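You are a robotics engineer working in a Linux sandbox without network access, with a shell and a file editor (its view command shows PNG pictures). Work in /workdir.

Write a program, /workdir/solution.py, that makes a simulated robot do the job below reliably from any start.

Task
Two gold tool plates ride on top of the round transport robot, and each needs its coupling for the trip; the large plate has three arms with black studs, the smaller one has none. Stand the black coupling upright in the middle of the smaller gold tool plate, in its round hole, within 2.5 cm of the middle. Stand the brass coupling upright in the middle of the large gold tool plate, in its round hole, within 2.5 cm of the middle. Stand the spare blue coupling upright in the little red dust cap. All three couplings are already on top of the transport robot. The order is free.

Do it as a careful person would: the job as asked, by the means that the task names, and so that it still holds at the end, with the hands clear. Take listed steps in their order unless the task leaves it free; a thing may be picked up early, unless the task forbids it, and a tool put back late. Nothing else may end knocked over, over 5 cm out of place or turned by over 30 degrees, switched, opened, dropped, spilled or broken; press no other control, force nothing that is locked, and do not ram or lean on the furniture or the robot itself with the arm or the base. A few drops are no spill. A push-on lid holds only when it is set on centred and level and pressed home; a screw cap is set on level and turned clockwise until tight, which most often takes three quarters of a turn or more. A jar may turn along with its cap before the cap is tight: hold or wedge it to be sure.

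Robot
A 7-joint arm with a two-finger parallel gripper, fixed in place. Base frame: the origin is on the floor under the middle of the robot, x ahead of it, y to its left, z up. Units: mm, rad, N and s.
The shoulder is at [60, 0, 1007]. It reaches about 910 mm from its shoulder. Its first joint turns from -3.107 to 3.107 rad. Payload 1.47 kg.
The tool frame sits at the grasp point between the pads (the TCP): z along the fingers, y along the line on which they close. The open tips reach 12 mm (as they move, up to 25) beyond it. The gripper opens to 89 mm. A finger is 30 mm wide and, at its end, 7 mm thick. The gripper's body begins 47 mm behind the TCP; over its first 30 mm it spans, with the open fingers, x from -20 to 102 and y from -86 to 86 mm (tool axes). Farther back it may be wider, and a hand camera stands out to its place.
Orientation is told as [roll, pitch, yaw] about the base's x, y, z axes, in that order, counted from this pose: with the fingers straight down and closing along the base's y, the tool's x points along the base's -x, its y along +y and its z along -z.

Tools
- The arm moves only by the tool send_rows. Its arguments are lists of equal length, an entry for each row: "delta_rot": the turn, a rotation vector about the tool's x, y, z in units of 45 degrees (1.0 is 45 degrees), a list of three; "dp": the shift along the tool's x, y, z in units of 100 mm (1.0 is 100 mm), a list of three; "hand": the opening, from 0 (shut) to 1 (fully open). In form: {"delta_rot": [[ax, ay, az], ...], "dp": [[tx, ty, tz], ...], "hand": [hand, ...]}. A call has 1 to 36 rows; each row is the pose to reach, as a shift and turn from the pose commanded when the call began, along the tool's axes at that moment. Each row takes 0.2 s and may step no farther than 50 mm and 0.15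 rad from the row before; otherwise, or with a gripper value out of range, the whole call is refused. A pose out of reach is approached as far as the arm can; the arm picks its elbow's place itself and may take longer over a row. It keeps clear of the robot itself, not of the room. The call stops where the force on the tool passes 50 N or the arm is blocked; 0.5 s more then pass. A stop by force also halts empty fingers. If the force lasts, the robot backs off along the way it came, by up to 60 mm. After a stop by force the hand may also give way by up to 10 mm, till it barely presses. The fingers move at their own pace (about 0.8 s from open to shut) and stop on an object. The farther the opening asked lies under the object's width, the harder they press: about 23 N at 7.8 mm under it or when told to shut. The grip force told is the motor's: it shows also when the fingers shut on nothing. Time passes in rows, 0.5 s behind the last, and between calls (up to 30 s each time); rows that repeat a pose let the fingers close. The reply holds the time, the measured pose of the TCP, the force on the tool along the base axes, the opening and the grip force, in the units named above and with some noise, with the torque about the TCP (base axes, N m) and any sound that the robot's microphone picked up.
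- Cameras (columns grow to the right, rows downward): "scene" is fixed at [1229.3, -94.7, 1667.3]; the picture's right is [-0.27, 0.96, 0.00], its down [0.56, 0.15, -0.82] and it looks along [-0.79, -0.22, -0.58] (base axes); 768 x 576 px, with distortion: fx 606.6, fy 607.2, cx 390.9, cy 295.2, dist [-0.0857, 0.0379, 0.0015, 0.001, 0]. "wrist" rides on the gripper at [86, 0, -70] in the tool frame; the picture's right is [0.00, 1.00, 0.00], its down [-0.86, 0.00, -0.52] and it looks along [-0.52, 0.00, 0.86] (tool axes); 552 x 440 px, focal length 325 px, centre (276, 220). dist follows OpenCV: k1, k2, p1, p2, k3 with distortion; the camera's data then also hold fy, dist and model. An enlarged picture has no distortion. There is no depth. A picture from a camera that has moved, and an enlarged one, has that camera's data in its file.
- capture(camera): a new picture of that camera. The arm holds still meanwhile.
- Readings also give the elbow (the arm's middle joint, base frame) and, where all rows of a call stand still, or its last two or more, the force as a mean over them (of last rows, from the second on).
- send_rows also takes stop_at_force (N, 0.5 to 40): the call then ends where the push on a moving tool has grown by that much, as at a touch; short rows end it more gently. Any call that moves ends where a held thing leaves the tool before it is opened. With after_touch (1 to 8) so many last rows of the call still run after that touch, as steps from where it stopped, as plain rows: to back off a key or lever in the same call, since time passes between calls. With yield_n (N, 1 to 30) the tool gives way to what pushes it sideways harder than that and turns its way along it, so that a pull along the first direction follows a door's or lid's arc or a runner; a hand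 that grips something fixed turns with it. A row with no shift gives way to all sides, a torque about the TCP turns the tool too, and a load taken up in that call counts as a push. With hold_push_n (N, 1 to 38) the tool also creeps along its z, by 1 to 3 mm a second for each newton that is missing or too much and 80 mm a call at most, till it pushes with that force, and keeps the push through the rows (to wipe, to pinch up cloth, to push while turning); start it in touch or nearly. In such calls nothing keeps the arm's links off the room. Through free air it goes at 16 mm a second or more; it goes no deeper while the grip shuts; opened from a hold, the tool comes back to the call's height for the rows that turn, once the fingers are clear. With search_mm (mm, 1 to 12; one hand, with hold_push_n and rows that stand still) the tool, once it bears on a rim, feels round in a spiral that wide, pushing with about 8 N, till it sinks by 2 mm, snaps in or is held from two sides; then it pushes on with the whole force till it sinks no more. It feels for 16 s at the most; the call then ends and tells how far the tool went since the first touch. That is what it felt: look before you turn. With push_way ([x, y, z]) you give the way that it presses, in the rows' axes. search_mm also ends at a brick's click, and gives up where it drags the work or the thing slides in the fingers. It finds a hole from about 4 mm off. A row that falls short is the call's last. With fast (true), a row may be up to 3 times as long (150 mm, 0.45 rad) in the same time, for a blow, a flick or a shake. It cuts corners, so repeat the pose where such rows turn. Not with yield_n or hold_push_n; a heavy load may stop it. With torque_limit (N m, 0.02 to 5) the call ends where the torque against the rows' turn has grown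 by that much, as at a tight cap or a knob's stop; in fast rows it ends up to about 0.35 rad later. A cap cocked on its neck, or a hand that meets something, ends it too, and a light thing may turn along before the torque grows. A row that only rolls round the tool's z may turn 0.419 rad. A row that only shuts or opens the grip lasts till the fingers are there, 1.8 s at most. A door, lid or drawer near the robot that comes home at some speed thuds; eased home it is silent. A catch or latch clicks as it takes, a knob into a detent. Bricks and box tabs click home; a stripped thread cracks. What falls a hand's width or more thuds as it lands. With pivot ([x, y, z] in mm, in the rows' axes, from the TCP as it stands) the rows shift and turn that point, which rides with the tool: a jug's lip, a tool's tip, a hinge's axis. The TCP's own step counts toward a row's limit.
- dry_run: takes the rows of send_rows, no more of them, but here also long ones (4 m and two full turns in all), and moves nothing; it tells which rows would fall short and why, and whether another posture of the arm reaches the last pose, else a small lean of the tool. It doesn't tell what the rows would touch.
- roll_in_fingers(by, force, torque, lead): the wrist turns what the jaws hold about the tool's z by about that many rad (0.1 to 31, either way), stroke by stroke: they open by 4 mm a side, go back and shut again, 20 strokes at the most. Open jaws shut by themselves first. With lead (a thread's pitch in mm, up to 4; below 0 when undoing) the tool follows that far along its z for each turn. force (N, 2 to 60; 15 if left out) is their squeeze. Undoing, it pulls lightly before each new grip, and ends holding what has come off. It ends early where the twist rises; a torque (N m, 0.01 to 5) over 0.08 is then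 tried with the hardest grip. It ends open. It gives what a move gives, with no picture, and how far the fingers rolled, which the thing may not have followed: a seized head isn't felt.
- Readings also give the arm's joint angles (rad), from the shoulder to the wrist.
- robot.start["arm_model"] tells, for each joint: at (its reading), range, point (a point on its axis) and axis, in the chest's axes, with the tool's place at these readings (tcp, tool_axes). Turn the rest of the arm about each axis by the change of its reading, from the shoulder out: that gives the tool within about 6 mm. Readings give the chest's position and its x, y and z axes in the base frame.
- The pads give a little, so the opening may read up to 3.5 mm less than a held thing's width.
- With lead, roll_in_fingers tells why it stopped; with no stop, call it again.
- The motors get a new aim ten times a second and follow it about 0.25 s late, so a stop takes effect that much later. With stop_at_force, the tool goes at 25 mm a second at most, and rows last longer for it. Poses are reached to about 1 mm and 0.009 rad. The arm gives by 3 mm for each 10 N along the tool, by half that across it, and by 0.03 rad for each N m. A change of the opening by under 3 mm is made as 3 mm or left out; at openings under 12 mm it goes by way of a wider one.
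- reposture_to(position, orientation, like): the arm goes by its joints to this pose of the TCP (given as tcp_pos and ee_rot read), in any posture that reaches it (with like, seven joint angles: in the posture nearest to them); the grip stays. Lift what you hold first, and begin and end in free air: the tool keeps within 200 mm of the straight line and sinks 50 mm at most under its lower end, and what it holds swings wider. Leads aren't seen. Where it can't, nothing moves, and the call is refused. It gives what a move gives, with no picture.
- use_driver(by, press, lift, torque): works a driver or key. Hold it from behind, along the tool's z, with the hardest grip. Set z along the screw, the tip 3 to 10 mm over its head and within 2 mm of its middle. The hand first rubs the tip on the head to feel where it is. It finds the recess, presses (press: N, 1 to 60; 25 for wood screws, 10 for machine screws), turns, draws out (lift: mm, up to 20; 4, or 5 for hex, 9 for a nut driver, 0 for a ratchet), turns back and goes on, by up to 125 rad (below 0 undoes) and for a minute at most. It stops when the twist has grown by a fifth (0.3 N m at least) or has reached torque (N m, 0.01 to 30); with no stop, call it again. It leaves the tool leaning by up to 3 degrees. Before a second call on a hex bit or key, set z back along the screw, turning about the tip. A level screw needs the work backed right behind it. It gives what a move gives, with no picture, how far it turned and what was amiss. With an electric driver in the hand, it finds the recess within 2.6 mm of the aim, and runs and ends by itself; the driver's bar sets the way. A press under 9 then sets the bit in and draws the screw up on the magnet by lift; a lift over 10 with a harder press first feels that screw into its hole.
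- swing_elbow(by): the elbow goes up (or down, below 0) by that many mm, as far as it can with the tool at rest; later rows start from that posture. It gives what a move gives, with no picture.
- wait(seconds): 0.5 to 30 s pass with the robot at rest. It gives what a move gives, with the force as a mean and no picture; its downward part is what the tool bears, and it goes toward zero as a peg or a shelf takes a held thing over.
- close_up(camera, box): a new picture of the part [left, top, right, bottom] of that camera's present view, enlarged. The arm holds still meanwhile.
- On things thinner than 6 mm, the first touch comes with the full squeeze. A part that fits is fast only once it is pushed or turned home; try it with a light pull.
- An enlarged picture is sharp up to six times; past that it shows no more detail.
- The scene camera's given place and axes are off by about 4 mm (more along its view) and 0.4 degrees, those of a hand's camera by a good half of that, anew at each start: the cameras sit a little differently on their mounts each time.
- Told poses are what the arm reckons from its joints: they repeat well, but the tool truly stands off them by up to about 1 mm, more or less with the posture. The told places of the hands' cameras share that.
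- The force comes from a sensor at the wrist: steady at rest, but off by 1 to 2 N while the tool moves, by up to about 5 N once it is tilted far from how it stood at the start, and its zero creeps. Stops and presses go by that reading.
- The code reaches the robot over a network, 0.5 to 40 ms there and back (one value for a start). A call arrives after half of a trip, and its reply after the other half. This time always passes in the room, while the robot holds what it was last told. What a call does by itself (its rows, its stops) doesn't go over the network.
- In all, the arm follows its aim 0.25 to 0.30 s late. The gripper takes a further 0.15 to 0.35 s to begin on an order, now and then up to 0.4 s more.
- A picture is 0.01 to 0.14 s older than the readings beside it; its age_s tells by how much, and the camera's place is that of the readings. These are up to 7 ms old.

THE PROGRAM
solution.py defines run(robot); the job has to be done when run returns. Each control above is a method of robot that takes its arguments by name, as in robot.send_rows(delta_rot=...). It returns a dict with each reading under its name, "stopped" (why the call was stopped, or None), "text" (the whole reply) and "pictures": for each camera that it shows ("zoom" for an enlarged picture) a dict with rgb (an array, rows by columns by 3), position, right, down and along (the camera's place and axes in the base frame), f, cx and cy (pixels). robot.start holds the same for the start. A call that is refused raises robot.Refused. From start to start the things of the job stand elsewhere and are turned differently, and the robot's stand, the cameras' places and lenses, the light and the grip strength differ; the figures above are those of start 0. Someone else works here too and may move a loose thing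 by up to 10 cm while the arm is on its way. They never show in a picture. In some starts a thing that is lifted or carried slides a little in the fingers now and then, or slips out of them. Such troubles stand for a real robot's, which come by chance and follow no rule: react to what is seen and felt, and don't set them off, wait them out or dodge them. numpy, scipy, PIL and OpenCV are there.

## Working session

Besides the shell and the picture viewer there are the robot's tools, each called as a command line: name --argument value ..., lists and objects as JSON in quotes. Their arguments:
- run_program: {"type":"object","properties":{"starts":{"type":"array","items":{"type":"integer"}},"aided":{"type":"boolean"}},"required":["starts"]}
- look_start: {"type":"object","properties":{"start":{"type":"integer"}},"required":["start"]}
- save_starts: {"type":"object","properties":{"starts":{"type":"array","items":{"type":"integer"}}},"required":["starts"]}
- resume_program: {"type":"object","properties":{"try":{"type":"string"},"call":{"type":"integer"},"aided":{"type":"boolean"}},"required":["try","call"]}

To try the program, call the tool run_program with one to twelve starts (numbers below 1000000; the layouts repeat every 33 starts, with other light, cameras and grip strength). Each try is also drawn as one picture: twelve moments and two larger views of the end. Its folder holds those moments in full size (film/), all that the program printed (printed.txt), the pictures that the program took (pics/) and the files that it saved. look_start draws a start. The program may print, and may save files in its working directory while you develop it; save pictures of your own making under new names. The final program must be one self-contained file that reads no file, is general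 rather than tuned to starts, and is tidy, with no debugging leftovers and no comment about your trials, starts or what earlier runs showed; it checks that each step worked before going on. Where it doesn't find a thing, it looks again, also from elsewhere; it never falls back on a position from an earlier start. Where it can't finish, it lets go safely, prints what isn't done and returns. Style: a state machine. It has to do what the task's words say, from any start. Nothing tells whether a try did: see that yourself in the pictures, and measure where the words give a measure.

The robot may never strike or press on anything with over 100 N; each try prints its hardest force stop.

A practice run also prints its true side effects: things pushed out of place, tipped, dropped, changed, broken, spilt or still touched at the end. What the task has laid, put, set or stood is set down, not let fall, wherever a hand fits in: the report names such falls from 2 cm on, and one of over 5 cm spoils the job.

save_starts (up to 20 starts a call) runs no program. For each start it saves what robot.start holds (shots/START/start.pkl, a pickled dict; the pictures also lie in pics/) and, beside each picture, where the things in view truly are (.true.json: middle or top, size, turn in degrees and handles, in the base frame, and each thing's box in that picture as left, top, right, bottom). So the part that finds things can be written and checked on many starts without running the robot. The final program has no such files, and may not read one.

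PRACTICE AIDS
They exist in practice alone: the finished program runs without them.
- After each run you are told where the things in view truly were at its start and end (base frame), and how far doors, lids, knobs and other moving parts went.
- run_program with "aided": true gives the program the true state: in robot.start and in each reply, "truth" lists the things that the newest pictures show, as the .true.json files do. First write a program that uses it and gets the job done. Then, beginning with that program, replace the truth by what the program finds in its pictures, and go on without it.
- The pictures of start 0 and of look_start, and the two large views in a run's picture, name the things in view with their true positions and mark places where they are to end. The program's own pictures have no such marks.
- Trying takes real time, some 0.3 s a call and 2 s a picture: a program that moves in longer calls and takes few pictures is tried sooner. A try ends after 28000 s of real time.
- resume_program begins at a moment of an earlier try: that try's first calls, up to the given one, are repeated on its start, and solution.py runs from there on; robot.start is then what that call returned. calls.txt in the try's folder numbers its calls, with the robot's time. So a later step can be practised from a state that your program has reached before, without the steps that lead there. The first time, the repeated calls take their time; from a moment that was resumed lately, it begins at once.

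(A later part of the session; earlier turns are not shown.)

```bash
cd /workdir && wc -l src/*.py && cat src/e_job.py
```

```text
  204 src/a_shapes.py
  448 src/b_vision.py
  189 src/c_arm.py
  218 src/d_plan.py
  355 src/e_job.py
 1414 total


# ---------------------------------------------------------------- the job

SWEEP = [(0, 0), (0, 190), (-190, 0), (0, -190), (190, 0), (150, 180), (150, -180), (-150, 180), (-150, -180)]
MOST_LOOKS, MOST_SEARCHES, MOST_MISSES = 40, 30, 9       # per thing, before it is given up
TOUCH = 4.0                      # N at which a move among the things stops


class Job:
    """The state machine: each state is a method that returns the next state."""

    def __init__(self, robot):
        self.robot = robot
        self.arm = Arm(robot)
        self.eyes = Eyes(robot, self.arm)
        self.things = self.eyes.things
        self.queue = list(JOBS)          # couplings still to deal with; the first is in work
        self.set_down = set()            # couplings that the hand has let go of in their seats
        self.done = set()                # of these, the ones seen standing there
        self.unchecked = set()           # done before the hand last handled another one
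        self.parked = set()              # stood on a free spot for a new grasp
        self.failed = []                 # picks that came to nothing
        self.count = Counter()
        self.hold = self.pick = self.place = None

    @property
    def name(self):
        return self.queue[0]

    @property
    def goal(self):
        return self.things.get(JOBS[self.name])

    def tally(self, event, name):
        self.count[event, name] += 1
        return self.count[event, name]

    # ---- finding things

    def begin(self):
        self.eyes.survey(self.robot.start["pictures"]["scene"])
        self.arm.unwind()
        for angle in (0.0, -1.2, 1.0):
            if self.eyes.deck is None:
                self.arm.travel(around(angle, 330, 1300), tool_axes(angle, 0.3))
                self.eyes.survey()
        if self.eyes.deck is None:
            return self.report
        self.stand_back()
        self.arm.straighten(OVERVIEW_TILT)
        self.eyes.calibrate()
        return self.choose

    def choose(self):
        """Make sure that everything has been seen from nearby, then take up the next coupling."""
        if self.missing():
            return self.search
        for name in SHAPES:
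            if name in self.things and name not in self.eyes.seen_close and self.tally("visited", name) < MOST_LOOKS:
                self.arm.travel(*lookout(self.things[name].middle))
                if not self.look().get(name):
                    self.eyes.refute(name)
                return self.choose
        if not self.queue:
            self.queue, self.unchecked = sorted(self.unchecked), set()
        if not self.queue:
            return self.finish
        hopeful = self.tally("inspected", self.name) <= MOST_LOOKS and self.count["missed", self.name] < MOST_MISSES
        if hopeful and self.name in self.things and self.goal:
            return self.inspect
        self.done.discard(self.queue.pop(0))
        return self.choose

    def search(self):
        """Look for a missing thing with both cameras: where it last was, then from place to place over the deck."""
        name, deck = self.missing()[0], self.eyes.deck
        step = (self.tally("searched", name) - 1) % (len(SWEEP) + 1)
        if step == 0:
            pos, rot = lookout(self.eyes.last_place.get(name, deck))
        else:
            farther, aside = SWEEP[step - 1]
            pos, rot = lookout(around(bearing(deck), radius(deck) + farther, DECK), aside)
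        if step == len(SWEEP):
            self.eyes.refuted.clear()
        self.arm.travel(pos + 40 * UP, rot)
        self.look()
        if name not in self.things:
            self.eyes.survey()
        return self.choose

    def inspect(self):
        """See from two sides or more how the coupling rests."""
        name, expected = self.name, self.things[self.name].middle
        self.arm.opening = FULL_OPENING
        side = 1 if bearing(self.arm.pos) > bearing(expected) else -1
        views, thing = [], None
        for aside in side * np.array([90, -90, 0]):
            self.arm.travel(*lookout(expected, aside))
            views.append(self.eyes.wrist_view())
            self.eyes.update(views[-1], skip=self.set_down | {name})
            if len(views) < 2:
                continue
            seat = standing(name, self.goal.pos, height=SEAT[self.goal.name])
            thing = (name in self.set_down or np.linalg.norm(expected - seat.middle) < 40) and under_mouth(seat, views, 22)
            if thing and is_seated(thing, self.goal):
                break
            thing = coupling_pose(name, views, self.eyes.others(name))
            if thing and name not in self.set_down:
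                break
        self.done.discard(name)
        if not thing:
            self.set_down.discard(name)
            self.eyes.refute(name)
            return self.choose
        self.things[name] = thing
        self.eyes.seen_close.add(name)
        self.eyes.refuted.clear()
        self.count["searched", name] = 0
        if np.linalg.norm((thing.middle - expected)[:2]) > 50:
            return self.choose
        if name in self.set_down and is_seated(thing, self.goal):
            self.done.add(self.queue.pop(0))
            return self.choose
        self.set_down.discard(name)
        return self.plan

    def plan(self):
        thing, others = self.things[self.name], self.eyes.others(self.name)
        spots = free_spots(self.eyes.deck, others, thing.pos)
        move = self.name in self.parked and thing.lean < 0.15 and best_move(thing, self.goal, [], others, self.failed)
        for askew in (0.0, 0.35, 0.7) if thing.lean > 0.15 else (0.0,):
            move = move or best_move(thing, self.goal, spots, others, self.failed, askew)
        cramped = not move or move[1].cost > 15
        if cramped and len(self.queue) > 1 and self.tally("put off", self.name) < 3:
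            self.queue.append(self.queue.pop(0))
            return self.choose
        if not move:
            if self.tally("no grasp", self.name) > 2:
                self.queue.pop(0)
            return self.choose
        self.hold, self.pick, self.place = move
        return self.approach

    # ---- moving a coupling

    def approach(self):
        """Come down on the coupling in stages, as long as it is seen to stay where it was."""
        name, arm = self.name, self.arm
        planned, pos, rot = self.things[name], self.pick.pos, self.pick.rot
        arm.opening = self.pick.opening
        if not arm.travel(pos + HOVER * UP, rot):
            return self.retreat
        for height in (HOVER / 2, 0.0):
            if self.look().get(name) is False or not is_near(self.things[name], planned):
                return self.retreat
            pos = pos + self.things[name].middle - self.hold.carried_to(pos, rot).middle
            if crowding(pos, rot, arm.opening, self.eyes.others(name)) > self.pick.cost + 12:
                return self.retreat
            if not arm.shift(pos + height * UP, rot, stop_at_force=TOUCH):
                if arm.pos[2] > pos[2] + 4:
                    return self.retreat
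                arm.shift(arm.pos + 2.5 * UP)
        backdrop, thing = Backdrop(self.eyes.wrist_view(), self.eyes.others(name)), self.things[name]
        return self.retreat if backdrop.in_sight(thing) and backdrop.match(thing) < LEAST_MATCH else self.grasp

    def grasp(self):
        arm = self.arm
        self.unchecked |= self.done
        arm.grip(0)
        if not arm.holds or abs(arm.gap - (55 if is_endwise(self.hold) else 28)) > 6:
            arm.grip(self.pick.opening)
            return self.retreat
        hold = self.things[self.name].seen_from(arm.pos, arm.rot)
        arm.load = replace(self.hold, pos=self.hold.pos + (hold.middle - self.hold.middle) * [1, 0, 1])
        if not arm.shift(arm.pos + 6 * UP, stop_at_force=2 * TOUCH) and arm.holds:
            arm.load = None
            arm.grip(self.pick.opening)
            return self.retreat
        if arm.holds:
            arm.shift(lifted(self.pick, arm.load, self.eyes.deck, self.eyes.others(self.name)), step=20.0)
        return self.carry

    def retreat(self):
        """The pick came to nothing: get clear, and prefer another one next time."""
        self.failed.append(self.pick)
        self.arm.rise()
        return self.choose

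    def carry(self):
        """Bring the coupling to where the camera sees both it and the place, and aim anew."""
        arm, place = self.arm, self.place
        if arm.holds:
            arm.travel(place.pos + HOVER * UP - standoff(place, self.goal, self.eyes.deck), place.rot)
        if not arm.holds:
            return self.lost
        goal = self.goal
        seen = self.look()
        if place.kind == "seat" and seen.get(goal.name) is False:
            self.eyes.forget(goal.name)
            self.eyes.survey()
        elif self.aim():
            return self.lower
        return self.replan

    def replan(self):
        """Choose another way to put the coupling down; every third time a free spot, for a new grasp."""
        misses = self.tally("missed", self.name)
        others = self.eyes.others(self.name)
        spots = free_spots(self.eyes.deck, others, self.arm.pos)
        self.place = best_place(self.arm.load, self.goal if misses % 3 else None, spots, others)
        return self.carry if self.place and misses < MOST_MISSES else self.give_up

    def lower(self):
        """Go down till the coupling is felt to stand."""
        arm = self.arm
        arrived = (arm.shift(*arm.aloft(self.place.pos, self.place.rot))
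                   and arm.shift(self.place.pos + 28 * UP, stop_at_force=TOUCH))
        if arrived and arm.holds:
            self.look()
            if self.aim() and arm.shift(self.place.pos + 28 * UP, self.place.rot, stop_at_force=TOUCH):
                into_cap = self.place.kind == "seat" and self.goal.name == "cap"
                if self.touch_down():
                    return self.stir if into_cap else self.release
                if into_cap and arm.holds and arm.reading["stopped"]:
                    return self.feel
        return self.replan if arm.holds else self.lost

    def feel(self):
        """The foot has met the cap's rim: try a little to each side."""
        arm, aimed = self.arm, self.place
        for angle in np.radians([0, 180, 60, 240, 120, 300]):
            self.place = replace(aimed, pos=aimed.pos + CAP_PLAY * aimed.rot[:, 1] @ turn(angle * UP))
            if not (arm.holds and arm.shift(arm.pos + 4 * UP) and arm.shift(np.r_[self.place.pos[:2], arm.pos[2]])):
                break
            if self.touch_down():
                return self.stir
        return self.replan if arm.holds else self.lost

    def stir(self):
        """Nudge the cap's wall on four sides with the foot, which centres the cap under the coupling."""
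        arm = self.arm
        strokes = [(0, 0), (1, 0), (0, 0), (-1, 0), (0, 0), (0, 1), (0, 0), (0, -1), (0, 0)]
        felt = arm.pos[2]
        arm.shift(arm.pos + 4 * UP)
        self.look()
        self.place = upright_at(self.things[self.name].pos - 4 * UP, arm.load, self.place)
        middle, rot = self.place.pos + 4 * UP, self.place.rot
        if arm.holds and arm.shift(middle, rot):
            arm.follow([(middle + CAP_PLAY * np.array([x, y, 0]), rot)
                        for x, y in strokes for _ in range(3 if x or y else 1)], stop_at_force=2 * TOUCH)
        if arm.holds and arm.shift(middle) and self.touch_down():
            sits_higher = arm.pos[2] > felt + 0.9
            return self.stir if sits_higher and self.tally("stirred", self.name) % 4 else self.release
        return self.replan if arm.holds else self.lost

    def release(self):
        arm, name = self.arm, self.name
        self.things[name] = arm.load.carried_to(arm.pos, arm.rot)
        opening, arm.load = free_opening(arm.load), None
        arm.grip(opening)
        arm.rise()
        if self.place.kind == "seat":
            self.set_down.add(name)
        if self.place.kind == "lay":
            self.failed.append(self.pick)
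        self.parked = {name} if self.place.kind == "stand" else set()
        return self.choose

    def lost(self):
        """The coupling has left the fingers: get clear and find it again."""
        self.arm.load, self.parked = None, set()
        self.arm.rise()
        self.arm.grip(FULL_OPENING)
        self.eyes.forget(self.name)
        self.look()
        return self.choose

    # ---- ending

    def give_up(self):
        """Set what is held down on the nearest free spot."""
        arm = self.arm
        others = self.eyes.others(self.name)
        spots = free_spots(self.eyes.deck, others, arm.pos)
        self.place = best_place(arm.load, None, spots, others) or Stop("lay", self.pick.pos, self.pick.rot, 0.0)
        arm.travel(self.place.pos, self.place.rot)
        arm.shift(np.r_[arm.pos[:2], self.place.pos[2] - 14], step=3.0, stop_at_force=3.0)
        return self.release if arm.holds else self.lost

    def finish(self):
        self.arm.opening = FULL_OPENING
        self.stand_back()
        return self.report

    def report(self):
        for name, goal in JOBS.items():
            if name not in self.done:
                print(f"Not done: the {name} coupling does not stand in the {goal}.")
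        if len(self.done) == len(JOBS):
            print("All three couplings stand in their places.")

    # ---- helpers of the states

    def missing(self):
        return [name for name in SHAPES if name not in self.things and self.count["searched", name] < MOST_SEARCHES]

    def stand_back(self):
        angle = bearing(self.eyes.deck)
        self.arm.travel(around(angle, 470, 1275), tool_axes(angle, OVERVIEW_TILT))

    def look(self):
        """Take a wrist picture and refit what it shows, a held coupling too; tells which things in sight were seen."""
        arm, skip = self.arm, set(self.set_down)
        if arm.load:
            self.things[self.name] = arm.load.carried_to(arm.pos, arm.rot)
            skip.add(self.name)
        view = self.eyes.wrist_view()
        seen = self.eyes.update(view, skip)
        if arm.load and not is_endwise(arm.load):
            backdrop = Backdrop(view, self.eyes.others(self.name))
            self.things[self.name] = fit_held(self.things[self.name], backdrop, arm.rot[:, 1])
            arm.load = self.things[self.name].seen_from(arm.pos, arm.rot)
        return seen

    def touch_down(self):
        """Feel for the floor of the place; False if the coupling meets something else, or nothing."""
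        arm = self.arm
        arm.shift(self.place.pos - 14 * UP, step=1.5, stop_at_force=2.5)
        return arm.holds and arm.reading["stopped"] and arm.pos[2] < self.place.pos[2] + 8

    def aim(self):
        """Adjust the place to what was just seen; False if it no longer serves."""
        place, load = self.place, self.arm.load
        if place.kind == "seat":
            place = upright_at(self.goal.pos + SEAT[self.goal.name] * UP, load, place)
            if np.linalg.norm(place.pos - self.place.pos) > 20:
                return False
            self.place = place
        return crowding(place.pos + 2 * UP, place.rot, free_opening(load), self.eyes.others(self.name)) < np.inf


def run(robot):
    job = Job(robot)
    state, refusals = job.begin, 0
    while state:
        try:
            state = state()
        except robot.Refused as refusal:
            print(f"A call was refused: {refusal}")
            refusals += 1
            if refusals > 3 or job.eyes.deck is None:
                state = job.report
            else:
                state = job.give_up if job.arm.load else job.choose
```

```bash
cd /workdir && cat src/a_shapes.py src/d_plan.py
```

```text
"""Stand three couplings in two tool plates and a dust cap on the transport robot."""
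from collections import Counter
from dataclasses import dataclass, replace
from functools import lru_cache

import cv2
import numpy as np
from scipy import ndimage, optimize
from scipy.spatial import ConvexHull
from scipy.spatial.transform import Rotation

# Lengths are in mm and angles in rad.
UP = np.array([0.0, 0.0, 1.0])
DECK = 1040.0                    # height of the transport robot's top
DECK_RADIUS = 350.0
JOBS = {"black": "small plate", "brass": "large plate", "blue": "cap"}
SEAT = {"small plate": 7.5, "large plate": 7.5, "cap": 5.5}        # floor over the deck
PLATE_TOP, HOLE_RADIUS = 27.5, 28.0
CAP_PLAY = 4.0                   # between a coupling's foot and the cap's wall
HALF_LENGTH = 27.5               # of a coupling
LYING, LYING_HEIGHT = 1.52, 14.5                                   # its lean and middle on its side
TOPPLED, TOPPLED_HEIGHT = (1.05, 1.88), 31.0                       # the same across a plate's hole
GREY, GOLD, BRASS, DARK, BLUE, RED, STEEL, HOLE, ROOM = range(9)   # paints


def unit(v):
    return v / np.linalg.norm(v)


def wrap(angle):
    return (angle + np.pi) % (2 * np.pi) - np.pi


def turn(rotvec):
    return cv2.Rodrigues(np.asarray(rotvec, float))[0]


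# ---------------------------------------------------------------- shapes

class Solid:
    """The convex hull of some corners, in one paint."""

    def __init__(self, corners, paint):
        self.corners = np.asarray(corners, float)
        self.paint = paint
        self.hull = ConvexHull(self.corners)
        self.planes = np.unique(self.hull.equations.round(5), axis=0)

    def distance(self, points):
        """A lower bound of each point's distance, negative inside."""
        return (points @ self.planes[:, :3].T + self.planes[:, 3]).max(axis=1)

    def skin(self, spacing):
        """Points spread over the surface."""
        points = []
        for a, b, c in self.corners[self.hull.simplices]:
            n = int(max(np.linalg.norm([a - b, b - c, c - a], axis=1)) / spacing) + 1
            i, j = np.triu_indices(n + 1)
            points.append(a + np.outer(i / n, b - a) + np.outer((n - j) / n, c - a))
        points = np.vstack(points)
        return points[np.unique((points / (0.6 * spacing)).round(), axis=0, return_index=True)[1]]


def drum(paint, radius, low, high, at=(0, 0), top_radius=None, sides=20):
    angles = np.arange(sides) * 2 * np.pi / sides
    rings = ((radius, low), (top_radius or radius, high))
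    return Solid([(at[0] + r * np.cos(a), at[1] + r * np.sin(a), z)
                  for r, z in rings for a in angles], paint)


def block(paint, xs, ys, zs, yaw=0.0):
    corners = np.array([(x, y, z) for x in xs for y in ys for z in zs], float)
    return Solid(corners @ turn(yaw * UP).T, paint)


def coupling_shape(paint):
    """Origin under the middle of the foot: thread, hexagon, neck, nut with its band, chamfer."""
    return [drum(paint, 10.5, 0, 11), drum(paint, 14.2, 11, 23), drum(STEEL, 12.3, 23, 30),
            drum(paint, 14.7, 30, 37), drum(DARK, 14.7, 37, 40), drum(paint, 15, 40, 50),
            drum(paint, 15, 50, 55, top_radius=12.3)]


def plate_shape(with_arms):
    """Origin under the middle of the hole, x towards the connector block."""
    solids = [drum(GOLD, 67, 0, PLATE_TOP, sides=40),
              drum(GREY, 36.5, 27, 27.7, sides=32), drum(HOLE, HOLE_RADIUS, 27, 27.9, sides=32),
              block(GOLD, (-85.5, -60), (-27, 27), (0, 26)),
              block(GOLD, (57, 103), (-35, 35), (0, 25)),
              block(DARK, (51, 91.5), (-29.5, 29.5), (25, 60)),
              drum(DARK, 12, 0, 57, at=(72, -42), sides=12)]
    for pin in ((-22, -44), (-8.5, 44)):
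        solids += [drum(DARK, 6.5, 27, 52, at=pin, sides=10),
                   drum(DARK, 6.5, 52, 61, at=pin, top_radius=3.5, sides=10)]
    if with_arms:
        solids.append(block(GREY, (-15, 15), (-80, -64), (0, 28)))
        for yaw, root, end in ((np.pi, 85, 119), (2.182, 64, 98), (-2.182, 64, 98)):
            stud = (end - 15) * np.array([np.cos(yaw), np.sin(yaw)])
            solids += [block(GOLD, (root, end), (-15.5, 15.5), (0, 26), yaw),
                       drum(DARK, 8.5, 26, 35, at=stud, sides=12)]
    return solids


SHAPES = {"large plate": plate_shape(True), "small plate": plate_shape(False), "cap": [drum(RED, 18, 0, 18)],
          "blue": coupling_shape(BLUE), "brass": coupling_shape(BRASS), "black": coupling_shape(DARK)}


@dataclass(frozen=True)
class Thing:
    """A named shape at a pose."""
    name: str
    pos: np.ndarray
    rot: np.ndarray

    @property
    def axis(self):
        return self.rot[:, 2]

    @property
    def lean(self):
        return np.arccos(np.clip(self.rot[2, 2], -1, 1))

    @property
    def middle(self):
        return self.pos + HALF_LENGTH * self.axis

    @property
    def azimuth(self):
        return np.arctan2(self.axis[1], self.axis[0])

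    @property
    def corners(self):
        return self.pos + np.vstack([s.corners for s in SHAPES[self.name]]) @ self.rot.T

    def distance(self, points):
        local = (points - self.pos) @ self.rot
        span = np.linalg.norm(local[:, :2], axis=1)
        near = span < (200 if "plate" in self.name else 100)
        if not near.any():
            return np.inf
        gaps = np.min([s.distance(local[near]) for s in SHAPES[self.name]], axis=0)
        if "plate" in self.name:
            gaps = np.maximum(gaps, np.minimum(HOLE_RADIUS - span[near], local[near, 2] - SEAT[self.name]))
        return gaps.min()

    def seen_from(self, pos, rot):
        """The same thing in the frame of a tool at this pose."""
        return Thing(self.name, rot.T @ (self.pos - pos), rot.T @ self.rot)

    def carried_to(self, pos, rot):
        """From the tool's frame back to the base frame."""
        return Thing(self.name, pos + rot @ self.pos, rot @ self.rot)


def standing(name, xy, yaw=0.0, height=0.0):
    return Thing(name, np.array([xy[0], xy[1], DECK + height]), turn(yaw * UP))


def leaning(name, middle, azimuth, lean):
    """A coupling with its middle at a point and its top leaning towards `azimuth`."""
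    rot = turn(azimuth * UP) @ turn([0, lean, 0])
    return Thing(name, middle - HALF_LENGTH * rot[:, 2], rot)


def from_edge(point, deck):
    return DECK_RADIUS - np.linalg.norm(point[:2] - deck)


def finger_tip(opening):
    """How far the tips reach beyond the TCP; the linkage draws them back as it opens."""
    return np.interp(opening, [0, 30, 45, 55, 70, 89], [24.5, 24.5, 23.5, 22, 18.5, 12])


@lru_cache(maxsize=None)
def hand_shape(opening):
    """The hand in the tool frame: pads first, then links, body, wrist and camera."""
    half, tip = opening / 2 + 0.65, finger_tip(opening)
    bend = np.interp(opening, [0, 30, 45, 89], [56, 66, 71, 87]), tip - np.interp(opening, [0, 89], [63, 78])
    pad = ((13, tip), (16, tip - 3), (16, tip - 40))
    solids = [Solid([(sx * x, s * y, z) for sx in (-1, 1) for x, z in pad for y in (half, half + 7)], DARK)
              for s in (-1, 1)]
    for s in (-1, 1):
        def link(width, *outline):
            return Solid([(x, s * y, z) for x in (-width, width) for y, z in outline], DARK)
        solids += [block(DARK, (-8, 8), (s * (half + 7), s * (half + 13)), (tip - 42, tip - 10)),
                   link(14, (half + 2, tip - 40), (half + 15, tip - 40), (half + 16, tip - 50),
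                        (32, -52), (16, -52)),
                   link(7, (half + 14, tip - 42), (bend[0], bend[1] + 3), (bend[0], bend[1] - 3),
                        (50, -86), (half + 8, tip - 52))]
    solids += [Solid([(sx * x, sy * y, z) for sx in (-1, 1) for sy in (-1, 1)
                      for x, y, z in ((21, 44, -47), (24, 52, -56), (38, 46, -160))], GREY),
               block(DARK, (-57, -30), (-18, 18), (-124, -82)),
               drum(GREY, 46, -260, -160, sides=12),
               block(DARK, (72, 106), (-15, 15), (-104, -70))]
    return solids


@lru_cache(maxsize=None)
def hand_skin(opening):
    return np.vstack([s.skin(5.0 if i < 8 else 8.0) for i, s in enumerate(hand_shape(opening))])


@lru_cache(maxsize=None)
def hand_corners(opening):
    return np.vstack([s.corners for s in hand_shape(opening)])


# ---------------------------------------------------------------- planning

HOVER = 80.0                     # height over a grasp from which the hand comes down on it
OVERVIEW_TILT = 0.75
ENOUGH_ROOM, LEAST_ROOM = 10.0, 1.0
LEAST_WRIST_OUT = 130.0          # nearer to the shoulder the elbow swings low
HANDY_AZIMUTH = 2.45             # of a lying coupling's top, from outward, for a grasp that can stand it up
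PLACE_COSTS = {"seat": 0.0, "stand": 12.0, "lay": 24.0}


@dataclass(frozen=True)
class Stop:
    """A tool pose for picking or placing."""
    kind: str
    pos: np.ndarray
    rot: np.ndarray
    cost: float
    opening: int = 0             # of the fingers as they come down for a pick


def upright_hold(name, tilt):
    """A coupling in the tool frame, its nut across the pads with the tool leaning by `tilt`."""
    rot = tool_axes(0.0, tilt).T
    lowest_contact = np.array([-13.0 * min(1.0, tilt / 0.7), 0.0, 22.0])
    return Thing(name, lowest_contact - 33.0 * rot[:, 2], rot)


def side_hold(name, tilt, depth, lowest):
    """The same for any tilt: the tips go `depth` past the axis, which they meet from `lowest` upward."""
    rot = tool_axes(0.0, tilt).T
    tipward = rot[:, 0] * np.sign(np.sin(tilt))
    farthest = 14 * abs(tipward[0]) + 24 * tipward[2]
    axis = (farthest - depth) * tipward + np.outer(np.arange(-40, 60), rot[:, 2])
    on_pad = axis[(np.abs(axis[:, 0]) < 14) & (axis[:, 2] < 24)]
    return Thing(name, on_pad[0] - lowest * rot[:, 2], rot)


def is_endwise(hold):
    return abs(hold.axis[1]) > 0.7


def hold_tilt(hold):
    """The tool's lean at which the held coupling is upright."""
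    return np.arctan2(hold.axis[0], -hold.axis[2])


def free_opening(hold):
    return 66 if is_endwise(hold) else 39


def grasps(thing, askew):
    """(cost, hold, tool axes, opening) of the ways to take a coupling; closing turns it by `askew` first."""
    spins = [turn(angle * UP) for angle in np.radians(np.arange(0, 360, 10))]
    if thing.lean < 0.15:
        for tilt in np.radians(np.arange(10, 71, 5)):
            hold = upright_hold(thing.name, tilt)
            for side in np.radians(np.arange(-120, 121, 5)):
                yield 0.0, hold, tool_axes(bearing(thing.pos) + side, tilt), 46
        return
    poses = [turn(angle * UP) @ thing.rot @ spin for angle in {askew, -askew} for spin in spins]
    for tilt in np.radians([*range(-150, -19, 10), *range(20, 80, 5), *range(80, 151, 10)]):
        for cost, depth, lowest in ((0, 11.5, 30), (3, 11.5, 15), (4, 7.5, 32), (7, 7.5, 14), (9, 5.5, 39)):
            hold = side_hold(thing.name, tilt, depth, lowest)
            for pose in poses:
                yield cost, hold, pose @ hold.rot.T, round(46 + 36 * askew)
    for end in (-1, 1) if not askew else ():
        rot = turn([end * np.pi / 2, 0, 0])
        for aside, ahead in ((0, 11), (-5, 12), (5, 12), (-9, 13), (9, 13), (-9, 17), (9, 17)):
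            hold = Thing(thing.name, np.array([aside, 0, ahead]) - HALF_LENGTH * rot[:, 2], rot)
            for pose in poses:
                yield 2 + abs(aside) / 4, hold, pose @ rot.T, 71


def strain(pos, rot):
    """A cost for poses that twist, stretch or fold the arm; infinite out of reach."""
    if rot[2, 2] > -0.33 or abs(rot[2, 1]) > 0.5:
        return np.inf
    spare = spare_reach(pos + HOVER * UP, rot)
    if spare < 6 or wrist_out(pos, rot) < LEAST_WRIST_OUT:
        return np.inf
    sideways, outward, roll = stance(pos, rot)[3:]
    if abs(roll) > 2.8:
        return np.inf
    return (1.5 * abs(roll) + 3 * abs(sideways) + 2 * np.hypot(sideways, outward) + 6 * abs(rot[2, 1])
            + max(0, 20 - spare) / 5 + max(0, 220 - wrist_out(pos, rot)) / 15)


def crowding(pos, rot, opening, obstacles):
    """A cost for the hand coming near the deck or other things; infinite where it would touch."""
    skin = hand_skin(opening)
    points = pos + skin @ rot.T
    room = ((points[:, 2] - DECK) * np.where(skin[:, 2] > 10, 4, 1)).min()
    points = points[points[:, 2] < TRAVEL_HEIGHT + 20]
    for obstacle in obstacles:
        room = min(room, obstacle.distance(points)) if room >= LEAST_ROOM else room
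    return max(0, ENOUGH_ROOM - room) + 3 * max(0, 4 - room) if room >= LEAST_ROOM else np.inf


def free_spots(deck, obstacles, near):
    """(cost, place) of bare places on the deck within easy reach."""
    spots = []
    for distance in range(390, 640, 40):
        for aside in range(-280, 281, 40):
            spot = around(bearing(deck) + aside / distance, distance, DECK)
            room = min([o.distance(spot[None] + 15 * UP) for o in obstacles], default=np.inf)
            edge = from_edge(spot, deck)
            if min(room, edge) > 35:
                spots.append((max(0, 75 - room) / 8 + max(0, 110 - edge) / 15 + abs(distance - 450) / 60
                              + np.linalg.norm((spot - near)[:2]) / 200, spot))
    return sorted(spots, key=lambda spot: spot[0])[:8]


def placings(hold, goal, spots):
    """Ways to put a held coupling down: in its seat, or on a free spot, upright or lying handy for a new grasp."""
    tilt = hold_tilt(hold)
    if goal and not is_endwise(hold) and 0.15 < tilt < 1.3:
        foot = goal.pos + SEAT[goal.name] * UP
        for side in np.radians(np.arange(-90, 91, 5)):
            rot = tool_axes(bearing(foot) + side, tilt)
            yield Stop("seat", foot - rot @ hold.pos, rot, 0.0)
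    for cost, spot in spots:
        for heading in bearing(spot) + np.radians(np.arange(-150, 151, 30)):
            if is_endwise(hold):
                leans = np.radians([0, -20, 20, 40])
            else:
                leans = [tilt - np.sign(tilt) * LYING]
                rot = tool_axes(heading, tilt)
                yield Stop("stand", spot - rot @ hold.pos, rot, cost)
            for lean in leans:
                rot = tool_axes(heading, lean)
                awkward = abs(abs(wrap(hold.carried_to(spot, rot).azimuth - bearing(spot))) - HANDY_AZIMUTH)
                yield Stop("lay", spot + LYING_HEIGHT * UP - rot @ hold.middle, rot, cost + 8 * awkward)


def upright_at(foot, hold, like):
    """The stop, headed like another one, at which the held coupling stands with its foot at a point."""
    rot = tool_axes(np.arctan2(like.rot[0, 1], -like.rot[1, 1]), hold_tilt(hold))
    return replace(like, pos=foot - rot @ hold.pos, rot=rot)


def best_place(hold, goal, spots, obstacles):
    """The cheapest way to put a held coupling down, or None."""
    stops = [replace(s, cost=s.cost + PLACE_COSTS[s.kind] + strain(s.pos, s.rot)) for s in placings(hold, goal, spots)]
    best, limit = None, np.inf
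    for stop in sorted(stops, key=lambda s: s.cost):
        if stop.cost >= limit:
            break
        cost = stop.cost + crowding(stop.pos, stop.rot, free_opening(hold), obstacles)
        if cost < limit:
            best, limit = replace(stop, cost=cost), cost
    return best


def best_move(thing, goal, spots, obstacles, failed, askew=0.0):
    """(hold, pick, place) of the cheapest way to bring a coupling nearer to its seat, or None."""
    picks = []
    for cost, hold, rot, opening in grasps(thing, askew):
        pos = thing.middle - rot @ hold.middle
        cost += 4 * sum(np.trace(rot.T @ tried.rot) > 2.85 and np.linalg.norm(pos - tried.pos) < 25 for tried in failed)
        picks.append((hold, Stop("pick", pos, rot, cost + strain(pos, rot), opening)))
    best, limit, places = None, np.inf, {}
    for hold, pick in sorted(picks, key=lambda option: option[1].cost):
        if pick.cost >= limit:
            break
        if id(hold) in places and (not places[id(hold)] or pick.cost + places[id(hold)].cost >= limit):
            continue
        cost = pick.cost + max(crowding(pick.pos, pick.rot, opening, obstacles)
                               for opening in {pick.opening, free_opening(hold) if askew else pick.opening})
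        if cost < limit:
            if id(hold) not in places:
                places[id(hold)] = best_place(hold, goal, spots, obstacles)
            place = places[id(hold)]
            if place and cost + place.cost < limit:
                best, limit = (hold, replace(pick, cost=cost), place), cost + place.cost
    return best


def lookout(point, aside=0.0):
    """A tool pose from which the wrist camera sees a point on the deck clear of the fingers."""
    distance = np.interp(radius(point), [300, 500, 900, 1000], [255, 420, 760, 810])
    tilt = np.interp(radius(point), [300, 500, 900], [0.35, 0.7, 1.08])
    angle = bearing(point) + aside / distance
    return around(angle, distance, DECK + 110), tool_axes(angle, tilt)


def lifted(pick, load, deck, obstacles):
    """Where to lift a coupling to: up, and away from the deck's edge as far as the way is clear."""
    middle = load.carried_to(pick.pos, pick.rot).middle
    points = pick.pos + np.vstack([hand_skin(free_opening(load)), load.corners]) @ pick.rot.T
    for distance in np.arange(min(140 - from_edge(middle, deck), 70), 0, -20):
        way = np.r_[distance * unit(deck - middle[:2]), HOVER]
        if all(o.distance(points + t * way) > 8 for t in np.linspace(0.15, 1, 7) for o in obstacles):
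            return pick.pos + way
    return pick.pos + HOVER * UP


def standoff(place, goal, deck):
    """How far short of a seat to stop, over the deck, so that the camera sees it past the held coupling."""
    if place.kind != "seat":
        return np.zeros(3)
    ahead = np.cross(UP, place.rot[:, 1])
    wanted = np.interp(np.arccos(-place.rot[2, 2]), [0.5, 0.95, 1.25], [45, 85, 135])
    for distance in np.arange(np.clip(wrist_out(place.pos, place.rot) - LEAST_WRIST_OUT, 30, wanted), 0, -5):
        if from_edge(goal.pos - distance * ahead, deck) > min(60, from_edge(goal.pos, deck)):
            return distance * ahead
    return np.zeros(3)


def is_near(thing, planned):
    """Whether a coupling still rests about as a grasp was planned for."""
    return np.linalg.norm(thing.middle - planned.middle) < 8 and thing.axis @ planned.axis > np.cos(0.25)


def is_seated(thing, goal):
    offset = thing.pos - goal.pos - SEAT[goal.name] * UP
    return thing.lean < 0.2 and abs(offset[2]) < 7 and np.hypot(*offset[:2]) < (6 if goal.name == "cap" else 18)
```

```bash
cd /workdir && cat src/b_vision.py
```

```text
# ---------------------------------------------------------------- vision

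CAMERA_AT = np.array([86.0, 0.0, -70.0])                 # the wrist camera in the tool frame
CAMERA_AXES = np.array([[0, -0.856, -0.517], [1, 0, 0], [0, -0.517, 0.856]])
LEAST_SEEN = {"black": 20, "brass": 18, "blue": 20, "cap": 22, "small plate": 72, "large plate": 82}
LEAST_MATCH, GOOD_MATCH = 0.25, 0.55
SURE_MATCH = {"black": 0.32, "brass": 0.2, "blue": 0.25}   # studs and shadows resemble the black one
LEAST_CONTRAST = 0.3
FINGER_PARTS = 8
HIDDEN = 0xFFF0                  # drawings hold 16 * height + paint, so the highest surface shows

# Brightness, red over green and green over blue, as logs relative to the deck: mean and spread.
COLOURS = {GREY: ((-0.05, 0.0, 0.0), (0.2, 0.03, 0.04)),
           GOLD: ((-0.25, 0.105, 0.37), (0.5, 0.045, 0.11)),
           BRASS: ((-0.5, 0.2, 0.64), (0.55, 0.07, 0.14)),
           DARK: ((-1.2, 0.04, 0.05), (0.45, 0.09, 0.11)),
           BLUE: ((-0.8, -0.4, -0.47), (0.55, 0.14, 0.16)),
           RED: ((-1.0, 0.9, 0.08), (0.5, 0.3, 0.12))}
# How well a pixel of each colour (columns) passes for each paint (rows).
LIKENESS = np.array([[1.0, 0.0, 0.0, 0.0, 0.0, 0.0],
                     [0.1, 1.0, 0.6, 0.3, 0.0, 0.0],
                     [0.0, 0.4, 1.0, 0.3, 0.0, 0.0],
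                     [0.0, 0.1, 0.1, 1.0, 0.1, 0.0],
                     [0.0, 0.0, 0.0, 0.3, 1.0, 0.0],
                     [0.0, 0.0, 0.0, 0.2, 0.0, 1.0],
                     [0.8, 0.6, 0.6, 0.8, 0.6, 0.0],
                     [0.1, 1.0, 0.8, 0.4, 0.0, 0.0],
                     [0.9, 0.3, 0.1, 0.8, 0.1, 0.6]], np.float32)
# How much each paint (columns) stands out against each other one (rows).
PROMISE = np.maximum(LIKENESS.max(axis=1) - LIKENESS[:, LIKENESS.argmax(axis=1)], 0)
PROMISE[ROOM] = 1                # the room has all colours, so a match in front of it proves little


class Camera:
    """Where a picture was taken from, and its lens."""

    def __init__(self, picture, offset=np.zeros(3)):
        self.rgb = picture["rgb"]
        self.light = np.log(self.rgb.mean(axis=2, dtype=np.float32) + 8)
        self.axes = np.column_stack([picture["right"], picture["down"], picture["along"]])
        self.pos = np.asarray(picture["position"], float) + self.axes @ offset
        self.focal = np.array([picture["f"], picture.get("fy") or picture["f"]])
        self.centre = np.array([picture["cx"], picture["cy"]]) - 0.5
        self.dist = picture.get("dist")

    def project(self, points):
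        local = (points - self.pos) @ self.axes
        xy = np.clip(local[..., :2] / np.maximum(local[..., 2:], 1.0), -4, 4)
        if self.dist is not None:
            k1, k2, p1, p2, k3 = self.dist
            xy = np.clip(xy, -1.2, 1.2)
            r2 = (xy ** 2).sum(axis=-1, keepdims=True)
            xy = xy * (1 + r2 * (k1 + r2 * (k2 + r2 * k3)) + 2 * (xy @ [[p2], [p1]])) + r2 * [p2, p1]
        return self.centre + self.focal * xy

    def from_above(self, image, xy, height, outside=0.0):
        """The image's values at the places `xy` of a level plane."""
        uv = self.project(np.dstack([xy, np.full(xy.shape[:2], height)])).astype(np.float32)
        return cv2.remap(image, uv, None, cv2.INTER_LINEAR, borderValue=outside)

    def on_deck(self):
        """Where each pixel's ray meets the plane of the deck."""
        rows, columns = self.rgb.shape[:2]
        xy = (np.dstack(np.meshgrid(np.arange(columns), np.arange(rows))) - self.centre) / self.focal
        if self.dist is not None:
            xy = cv2.undistortPoints(xy.reshape(-1, 1, 2), np.eye(3), np.array(self.dist)).reshape(xy.shape)
        rays = xy @ self.axes[:, :2].T + self.axes[:, 2]
        return self.pos[:2] + rays[..., :2] * (DECK - self.pos[2]) / np.minimum(rays[..., 2:], -1e-3)

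    def draw(self, solids, pos, rot):
        """(window, drawing) of the solids at a pose."""
        corners = pos + np.vstack([s.corners for s in solids]) @ rot.T
        uv = self.project(corners)
        low = np.clip(uv.min(axis=0), 0, self.rgb.shape[1::-1]).astype(int)
        high = np.clip(uv.max(axis=0) + 2, 0, self.rgb.shape[1::-1]).astype(int)
        drawing = np.zeros((high - low)[::-1], np.uint16)
        if drawing.size:
            firsts = np.cumsum([0] + [len(s.corners) for s in solids])
            tops = np.clip(np.maximum.reduceat(corners[:, 2], firsts[:-1]) - DECK, 1, 999)
            order = np.argsort(tops)
            if abs(rot[2, 2]) < 0.7:
                order = np.argsort(-np.add.reduceat(np.linalg.norm(corners - self.pos, axis=1), firsts[:-1])
                                   / np.diff(firsts))
            outline = ((uv - low) * 16).astype(np.int32)
            for i in order:
                height = 1 if solids[i].paint == HOLE else int(tops[i])
                cv2.fillConvexPoly(drawing, cv2.convexHull(outline[firsts[i]:firsts[i + 1]]),
                                   16 * height + solids[i].paint, cv2.LINE_8, 4)
        return np.s_[low[1]:high[1], low[0]:high[0]], drawing


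def grid(centre, half, step):
    ticks = np.arange(-half, half + step / 2, step)
    return np.dstack(np.meshgrid(centre[0] + ticks, centre[1] + ticks))


def find_deck(camera):
    """The middle of the deck, from the dark rim round it, or None."""
    step = 4.0
    places = grid((300, 0), 1100, step)
    light = camera.from_above(camera.light, places, DECK, np.nan)
    slope = np.nan_to_num(np.dstack(np.gradient(cv2.GaussianBlur(light, (5, 5), 0.8)))[..., ::-1])
    slope /= np.linalg.norm(slope, axis=2, keepdims=True) + 0.04
    ring = grid((0, 0), DECK_RADIUS + 12, step)
    span = np.linalg.norm(ring, axis=2, keepdims=True) + 1e-6
    weight = np.exp(-((span - DECK_RADIUS) / 5) ** 2)
    inward = (-ring / span * weight / weight.sum()).astype(np.float32)
    votes = sum(cv2.filter2D(slope[..., k], -1, inward[..., k], borderType=cv2.BORDER_CONSTANT) for k in (0, 1))
    return places.reshape(-1, 2)[votes.argmax()] if votes.max() > 0.25 else None


class View(Camera):
    """A picture read as paints, with the deck and the hand drawn in."""

    def __init__(self, picture, deck, hand=None, known=(), offset=np.zeros(3)):
        super().__init__(picture, offset)
        self.deck = deck
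        span = np.linalg.norm(self.on_deck() - deck, axis=2)
        self.empty = np.where(span < DECK_RADIUS - 8, GREY, ROOM).astype(np.uint16)
        if hand:
            window, drawing = self.draw(*hand)
            covered = np.zeros(span.shape, np.uint8)
            covered[window] = drawing > 0
            self.empty[cv2.dilate(covered, np.ones((7, 7))) > 0] = HIDDEN
        self.scores = self.read_paints(self.drawing(known) == GREY)

    def read_paints(self, bare_deck):
        rgb = cv2.GaussianBlur(self.rgb.astype(np.float32), (3, 3), 0.5)
        deck = np.median(rgb[bare_deck] if bare_deck.sum() > 500 else rgb.reshape(-1, 3), axis=0)
        logs = np.log((rgb / deck + 0.04) / 1.04)
        colour = logs @ np.array([[1 / 3, 1, 0], [1 / 3, -1, 1], [1 / 3, 0, -1]], np.float32)
        odds = np.dstack([(1 + (((colour - np.float32(mean)) / np.float32(spread)) ** 2).sum(axis=2) / 8) ** -5.5
                          / float(np.prod(spread)) for mean, spread in COLOURS.values()])
        scores = (odds / odds.sum(axis=2, keepdims=True)) @ LIKENESS.T
        glare = (colour[..., 0] > 0.12) & (rgb[..., 0] > 245) & (colour[..., 2] > 0.04)
        scores[glare] = np.maximum(scores[glare], LIKENESS[:, [GOLD, BRASS]].max(axis=1))
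        return scores

    def drawing(self, things):
        whole = self.empty.copy()
        for thing in things:
            window, part = self.draw(SHAPES[thing.name], thing.pos, thing.rot)
            whole[window] = np.maximum(whole[window], part)
        return whole


class Backdrop:
    """A view with the other things drawn in, against which poses of one thing are judged."""

    def __init__(self, view, others):
        self.view = view
        self.drawing = view.drawing(others)
        self.scores = np.take_along_axis(view.scores, self.drawing[..., None] & 15, axis=2)[..., 0]

    def compare(self, solids, pos, rot):
        """(gain, promise): how much better the picture is explained, and how much it would be at best."""
        window, part = self.view.draw(solids, pos, rot)
        shown = np.nonzero(part > self.drawing[window])
        paints = part[shown] & 15
        gain = self.view.scores[window][(*shown, paints)].sum() - self.scores[window][shown].sum()
        return float(gain), float(PROMISE[self.drawing[window][shown] & 15, paints].sum())

    def gain(self, thing):
        return self.compare(SHAPES[thing.name], thing.pos, thing.rot)[0]

    def promise(self, thing):
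        return self.compare(SHAPES[thing.name], thing.pos, thing.rot)[1]

    def least_promise(self, thing):
        depth = max((thing.pos - self.view.pos) @ self.view.axes[:, 2], 50.0)
        return (LEAST_SEEN[thing.name] * self.view.focal[0] / depth) ** 2

    def in_sight(self, thing):
        return self.promise(thing) > self.least_promise(thing)

    def match(self, thing):
        """Towards 1 where the thing shows in this pose, 0 or below where it doesn't."""
        gain, promise = self.compare(SHAPES[thing.name], thing.pos, thing.rot)
        return gain / max(promise, self.least_promise(thing))

    def spots(self, name, count):
        """The places with the most of the thing's paint that nothing else accounts for."""
        step = 3.0
        if "plate" in name:
            span = np.linalg.norm(grid((0, 0), 66, step), axis=2)
            height, pattern = PLATE_TOP, np.where((span > 28) & (span < 37), -2.0, span < 66)
        else:
            span = np.linalg.norm(grid((0, 0), 24, step), axis=2)
            height, pattern = 20.0, np.exp(-(span / 16) ** 2)
        places = grid(self.view.deck, DECK_RADIUS + 20, step)
        extra = np.maximum(self.view.scores[..., SHAPES[name][0].paint] - self.scores, 0)
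        extra[self.drawing == HIDDEN] = 0
        heat = cv2.filter2D(self.view.from_above(extra, places, DECK + height), -1, pattern / pattern.sum())
        heat[np.linalg.norm(places - self.view.deck, axis=2) > DECK_RADIUS + 10] = 0
        peaks = (heat == ndimage.maximum_filter(heat, len(pattern))) & (heat > 0.1)
        return [np.r_[xy, DECK + height] for xy in places[peaks][np.argsort(-heat[peaks])[:count]]]


def climb(merit, steps, rounds=2):
    """The change that has the most merit, searched from no change in steps of about this size."""
    steps, best = np.asarray(steps, float), np.zeros(len(steps))
    for size in 0.5 ** np.arange(rounds) * (-1) ** np.arange(rounds):
        simplex = best + size * np.vstack([np.zeros(len(steps)), np.eye(len(steps))])
        best = optimize.minimize(lambda x: x @ x - merit(x * steps), best, method="Nelder-Mead",
                                 options=dict(initial_simplex=simplex, xatol=0.04, fatol=np.inf,
                                              maxfev=60 * len(steps))).x
    return best * steps


def fit_level(thing, backdrops, step=4.0):
    """Slide the thing, and turn it about the vertical, until it fits the pictures best."""
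    round_about_z = "plate" not in thing.name and thing.lean < 0.01

    def moved(change):
        spin = turn(change[2] * UP) if len(change) > 2 else np.eye(3)
        pivot = thing.middle
        return Thing(thing.name, pivot + spin @ (thing.pos - pivot) + np.r_[change[:2], 0], spin @ thing.rot)
    steps = [step, step] if round_about_z else [step, step, step / (60 if "plate" in thing.name else 20)]
    return moved(climb(lambda change: sum(b.gain(moved(change)) for b in backdrops), steps))


def resting_poses(name, spot, eye, others):
    """Ways in which a thing could rest so as to be seen at this spot."""
    def on_ray(height):
        return spot + (spot - eye) * (DECK + height - spot[2]) / (spot[2] - eye[2])

    if "plate" in name:
        return [standing(name, spot, yaw) for yaw in np.radians(np.arange(0, 360, 10))]
    if name == "cap":
        return [standing(name, on_ray(12))]
    floors, poses, azimuths = [0.0], [], np.radians(np.arange(0, 360, 30))
    for other in others:
        aside = np.linalg.norm((on_ray(35) - other.pos)[:2])
        if other.name in SEAT and aside < 22:
            floors.append(SEAT[other.name])
        if "plate" in other.name and other.distance(on_ray(42)[None] - 20 * UP) < 0:
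            floors.append(PLATE_TOP)
        if "plate" in other.name and aside < 40:
            poses += [leaning(name, other.pos + turn(azimuth * UP) @ [4, 0, TOPPLED_HEIGHT], azimuth, lean)
                      for lean in TOPPLED for azimuth in azimuths]
    poses += [leaning(name, on_ray(floor + HALF_LENGTH), 0, 0) for floor in floors]
    return poses + [leaning(name, on_ray(floor + LYING_HEIGHT), azimuth, LYING)
                    for floor in floors if floor in (0, PLATE_TOP) for azimuth in azimuths]


def is_possible(thing, others):
    """False for a coupling that would stick in a plate."""
    return thing.name not in JOBS or all(o.distance(thing.corners) > -6 for o in others if "plate" in o.name)


def search(name, backdrop, others, refuted=()):
    """The pose in which the thing shows best anywhere in one picture but at the refuted ones, or None."""
    refuted = [thing.middle for thing in refuted if thing.name == name]
    found = []
    for spot in backdrop.spots(name, 4 + len(refuted)):
        poses = sorted(resting_poses(name, spot, backdrop.view.pos, others), key=backdrop.gain, reverse=True)
        tried = poses[:3] + [p for p in poses[3:] if p.lean < 0.01 and name in JOBS]
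        fits = [fit_level(p, [backdrop], 8.0 if "plate" in name else 4.0) for p in tried]
        found.append(max(fits, key=lambda p: backdrop.gain(p) * (1.12 if p.lean < 0.01 else 1)))
    found = [thing for thing in found if from_edge(thing.middle, backdrop.view.deck) > -10
             and all(np.linalg.norm(thing.middle - place) > 25 for place in refuted)]
    best = max(found, key=backdrop.match, default=None)
    return best if best and backdrop.match(best) > LEAST_MATCH else None


def tool_in(picture):
    """The tool's pose that goes with a picture of the wrist camera."""
    rot = np.column_stack([picture["right"], picture["down"], picture["along"]]) @ CAMERA_AXES.T
    return picture["position"] - rot @ CAMERA_AT, rot


def mount_offset(picture, opening, deck, things):
    """How far the wrist camera sits off its told place, from a picture of the empty fingers."""
    backdrop = Backdrop(View(picture, deck, known=things), things)
    fingers, (pos, rot) = hand_shape(round(opening, 1))[:FINGER_PARTS], tool_in(picture)
    return climb(lambda offset: backdrop.compare(fingers, pos - backdrop.view.axes @ offset, rot)[0],
                 [2.0, 2.0, 2.0], rounds=3)


def fit_free(thing, backdrops, step=3.0):
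    """Fit a coupling's place and lean to pictures from several sides."""
    def moved(change):
        rot = thing.rot @ turn([*change[3:], 0])
        return Thing(thing.name, thing.middle + change[:3] - HALF_LENGTH * rot[:, 2], rot)
    best = moved(climb(lambda change: sum(b.gain(moved(change)) for b in backdrops), [step] * 3 + [step / 20] * 2))
    return leaning(best.name, best.middle, best.azimuth, best.lean)


def mouth_contrast(views, places, height):
    """How much darker a bore at each place is than its end face, on every side and in two views at least."""
    offsets = grid((0, 0), 12, places[0, 1, 0] - places[0, 0, 0])
    span = np.linalg.norm(offsets, axis=2)
    sectors = (np.arctan2(offsets[..., 1], offsets[..., 0]) // (np.pi / 3)) % 6
    bore, faces = span < 5, [(span > 7.5) & (span < 11) & (sectors == k) for k in range(6)]
    lights = [view.from_above(view.light, places, height) for view in views]
    contrasts = [[cv2.filter2D(light, -1, face / face.sum() - bore / bore.sum()) for face in faces] for light in lights]
    return np.sort(np.min(contrasts, axis=1), axis=0)[-2]


def under_mouth(thing, views, reach):
    """The upright coupling, moved under a mouth that the views show at the height of its top; or None."""
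    places = grid(thing.pos, reach + 12, 0.5)
    contrast = mouth_contrast(views, places, thing.pos[2] + 2 * HALF_LENGTH)
    contrast[np.linalg.norm(places - thing.pos[:2], axis=2) > reach] = 0
    if contrast.max() < LEAST_CONTRAST:
        return None
    return replace(thing, pos=np.r_[places[contrast > 0.8 * contrast.max()].mean(axis=0), thing.pos[2]])


def free_pose(name, middles, backdrops):
    """The best pose of a coupling about one of these places, at any lean and either way up."""
    def gain(thing):
        return sum(b.gain(thing) for b in backdrops)

    seeds = [leaning(name, middle, azimuth, lean) for middle in middles
             for lean in np.radians([5, 35, 65, 90, 115, 145, 175]) for azimuth in np.radians(np.arange(0, 360, 30))]
    seeds = sorted(seeds, key=gain, reverse=True)[:4]
    seeds += [Thing(name, s.pos + 2 * HALF_LENGTH * s.axis, s.rot * [-1, 1, -1]) for s in seeds[:2]]
    return max((fit_free(seed, backdrops) for seed in seeds), key=gain)


def crossing(sightings):
    """The point nearest to the lines of sight."""
    across = [np.eye(3) - np.outer(*[unit(thing.middle - eye)] * 2) for thing, eye in sightings]
    return np.linalg.lstsq(sum(across), sum(m @ eye for m, (_, eye) in zip(across, sightings)), rcond=None)[0]


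def coupling_pose(name, views, others):
    """A coupling's pose from pictures taken from several sides, or None."""
    backdrops = [Backdrop(view, others) for view in views]

    def gain(thing):
        return sum(b.gain(thing) for b in backdrops) * is_possible(thing, others)

    def shows(thing, match):
        return sum(b.match(thing) > match for b in backdrops) > 1

    sightings = [(search(name, b, others), b.view.pos) for b in backdrops]
    sightings = [(thing, eye) for thing, eye in sightings if thing]
    if not sightings:
        return None
    rests = [pose for thing, eye in sightings for pose in resting_poses(name, thing.middle, eye, others)]
    uprights = [under_mouth(pose, views, 16) for pose in rests if pose.lean < 0.01]
    upright = max((pose for pose in uprights if pose and shows(pose, LEAST_MATCH)), key=gain, default=None)
    rests = sorted(rests, key=gain, reverse=True)[:4] + [thing for thing, _ in sightings]
    rest = max([fit_level(pose, backdrops) for pose in rests] + rests, key=gain)
    free = free_pose(name, [rest.middle] + ([crossing(sightings)] if len(sightings) > 1 else []), backdrops)

    promise = sum(b.promise(free) for b in backdrops)
    best = free if gain(free) > gain(rest) + 0.06 * promise and shows(free, GOOD_MATCH) else rest
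    if upright and not (gain(best) > gain(upright) + 0.1 * promise and shows(best, GOOD_MATCH)):
        return upright
    sure = shows(best, SURE_MATCH[name]) and is_possible(best, others)
    return best if sure and from_edge(best.middle, views[0].deck) > 0 else None


def fit_held(thing, backdrop, closing):
    """Refit a held coupling if the picture clearly shows that it slid or turned between the pads."""
    across = unit(np.cross(closing, thing.axis))
    grip = thing.pos + 41 * thing.axis
    doubt = np.array([2.5, 1.0, 2.5, 0.06])

    def moved(change):
        spin = turn(change[3] * closing)
        shift = change[0] * across + change[1] * closing + change[2] * thing.axis
        return Thing(thing.name, grip + shift + spin @ (thing.pos - grip), spin @ thing.rot)
    gain, area = backdrop.gain(thing), 3 * backdrop.least_promise(thing)
    fit = moved(climb(lambda change: backdrop.gain(moved(change)) - 0.01 * area * np.sum((change / doubt) ** 2), doubt))
    return fit if backdrop.gain(fit) > gain + 0.08 * area else thing


class Eyes:
    """Takes pictures and keeps track of what stands where."""

    def __init__(self, robot, arm):
        self.robot, self.arm = robot, arm
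        self.things = {}
        self.deck = None
        self.offset = np.zeros(3)
        self.seen_close = set()
        self.last_place = {}     # of the things that have gone missing
        self.refuted = []        # poses at which a nearer look found nothing

    def others(self, name):
        return [thing for other, thing in self.things.items() if other != name]

    def picture(self, camera):
        return self.robot.capture(camera=camera)["pictures"][camera]

    def calibrate(self):
        """Needs the empty fingers in front of the deck."""
        picture = self.picture("wrist")
        offset = mount_offset(picture, self.arm.gap, self.deck, self.things.values())
        self.offset = offset if np.abs(offset).max() < 12 else np.zeros(3)
        self.update(self.wrist_view(picture))

    def wrist_view(self, picture=None):
        picture = picture or self.picture("wrist")
        fingers = hand_shape(round(self.arm.gap))[:FINGER_PARTS]
        return View(picture, self.deck, (fingers, *tool_in(picture)), self.things.values(), self.offset)

    def survey(self, picture=None):
        """Look for the missing things with the scene camera."""
        picture = picture or self.picture("scene")
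        if self.deck is None:
            self.deck = find_deck(Camera(picture))
        if self.deck is None:
            return
        view = View(picture, self.deck, (hand_shape(round(self.arm.gap)), self.arm.pos, self.arm.rot))
        found = []
        for name in SHAPES:
            thing = search(name, Backdrop(view, found), found, self.refuted)
            if thing:
                found.append(thing)
                self.things.setdefault(name, thing)

    def update(self, view, skip=()):
        """Refit what a wrist picture shows; tells for each thing that should show whether it does."""
        seen = {}
        for name in SHAPES:
            if name in skip:
                continue
            others = self.others(name)
            backdrop, known = Backdrop(view, others), self.things.get(name)
            if known and not backdrop.in_sight(known):
                continue
            thing = known and fit_level(known, [backdrop])
            match = backdrop.match(thing) if thing else 0.0
            found = match < GOOD_MATCH and search(name, backdrop, others, self.refuted)
            if found and (match < LEAST_MATCH or backdrop.gain(found) > 1.3 * backdrop.gain(thing)):
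                thing = found
            seen[name] = bool(found or match > LEAST_MATCH)
            if seen[name]:
                glancing = unit(view.pos - thing.middle)[2] < 0.57
                if not (glancing and name in self.seen_close and np.linalg.norm(thing.pos - known.pos) < 12):
                    self.things[name] = thing
                self.seen_close.add(name)
        return seen

    def forget(self, name):
        self.last_place[name] = self.things.pop(name).middle
        self.seen_close.discard(name)

    def refute(self, name):
        self.refuted.append(self.things[name])
        self.forget(name)
```

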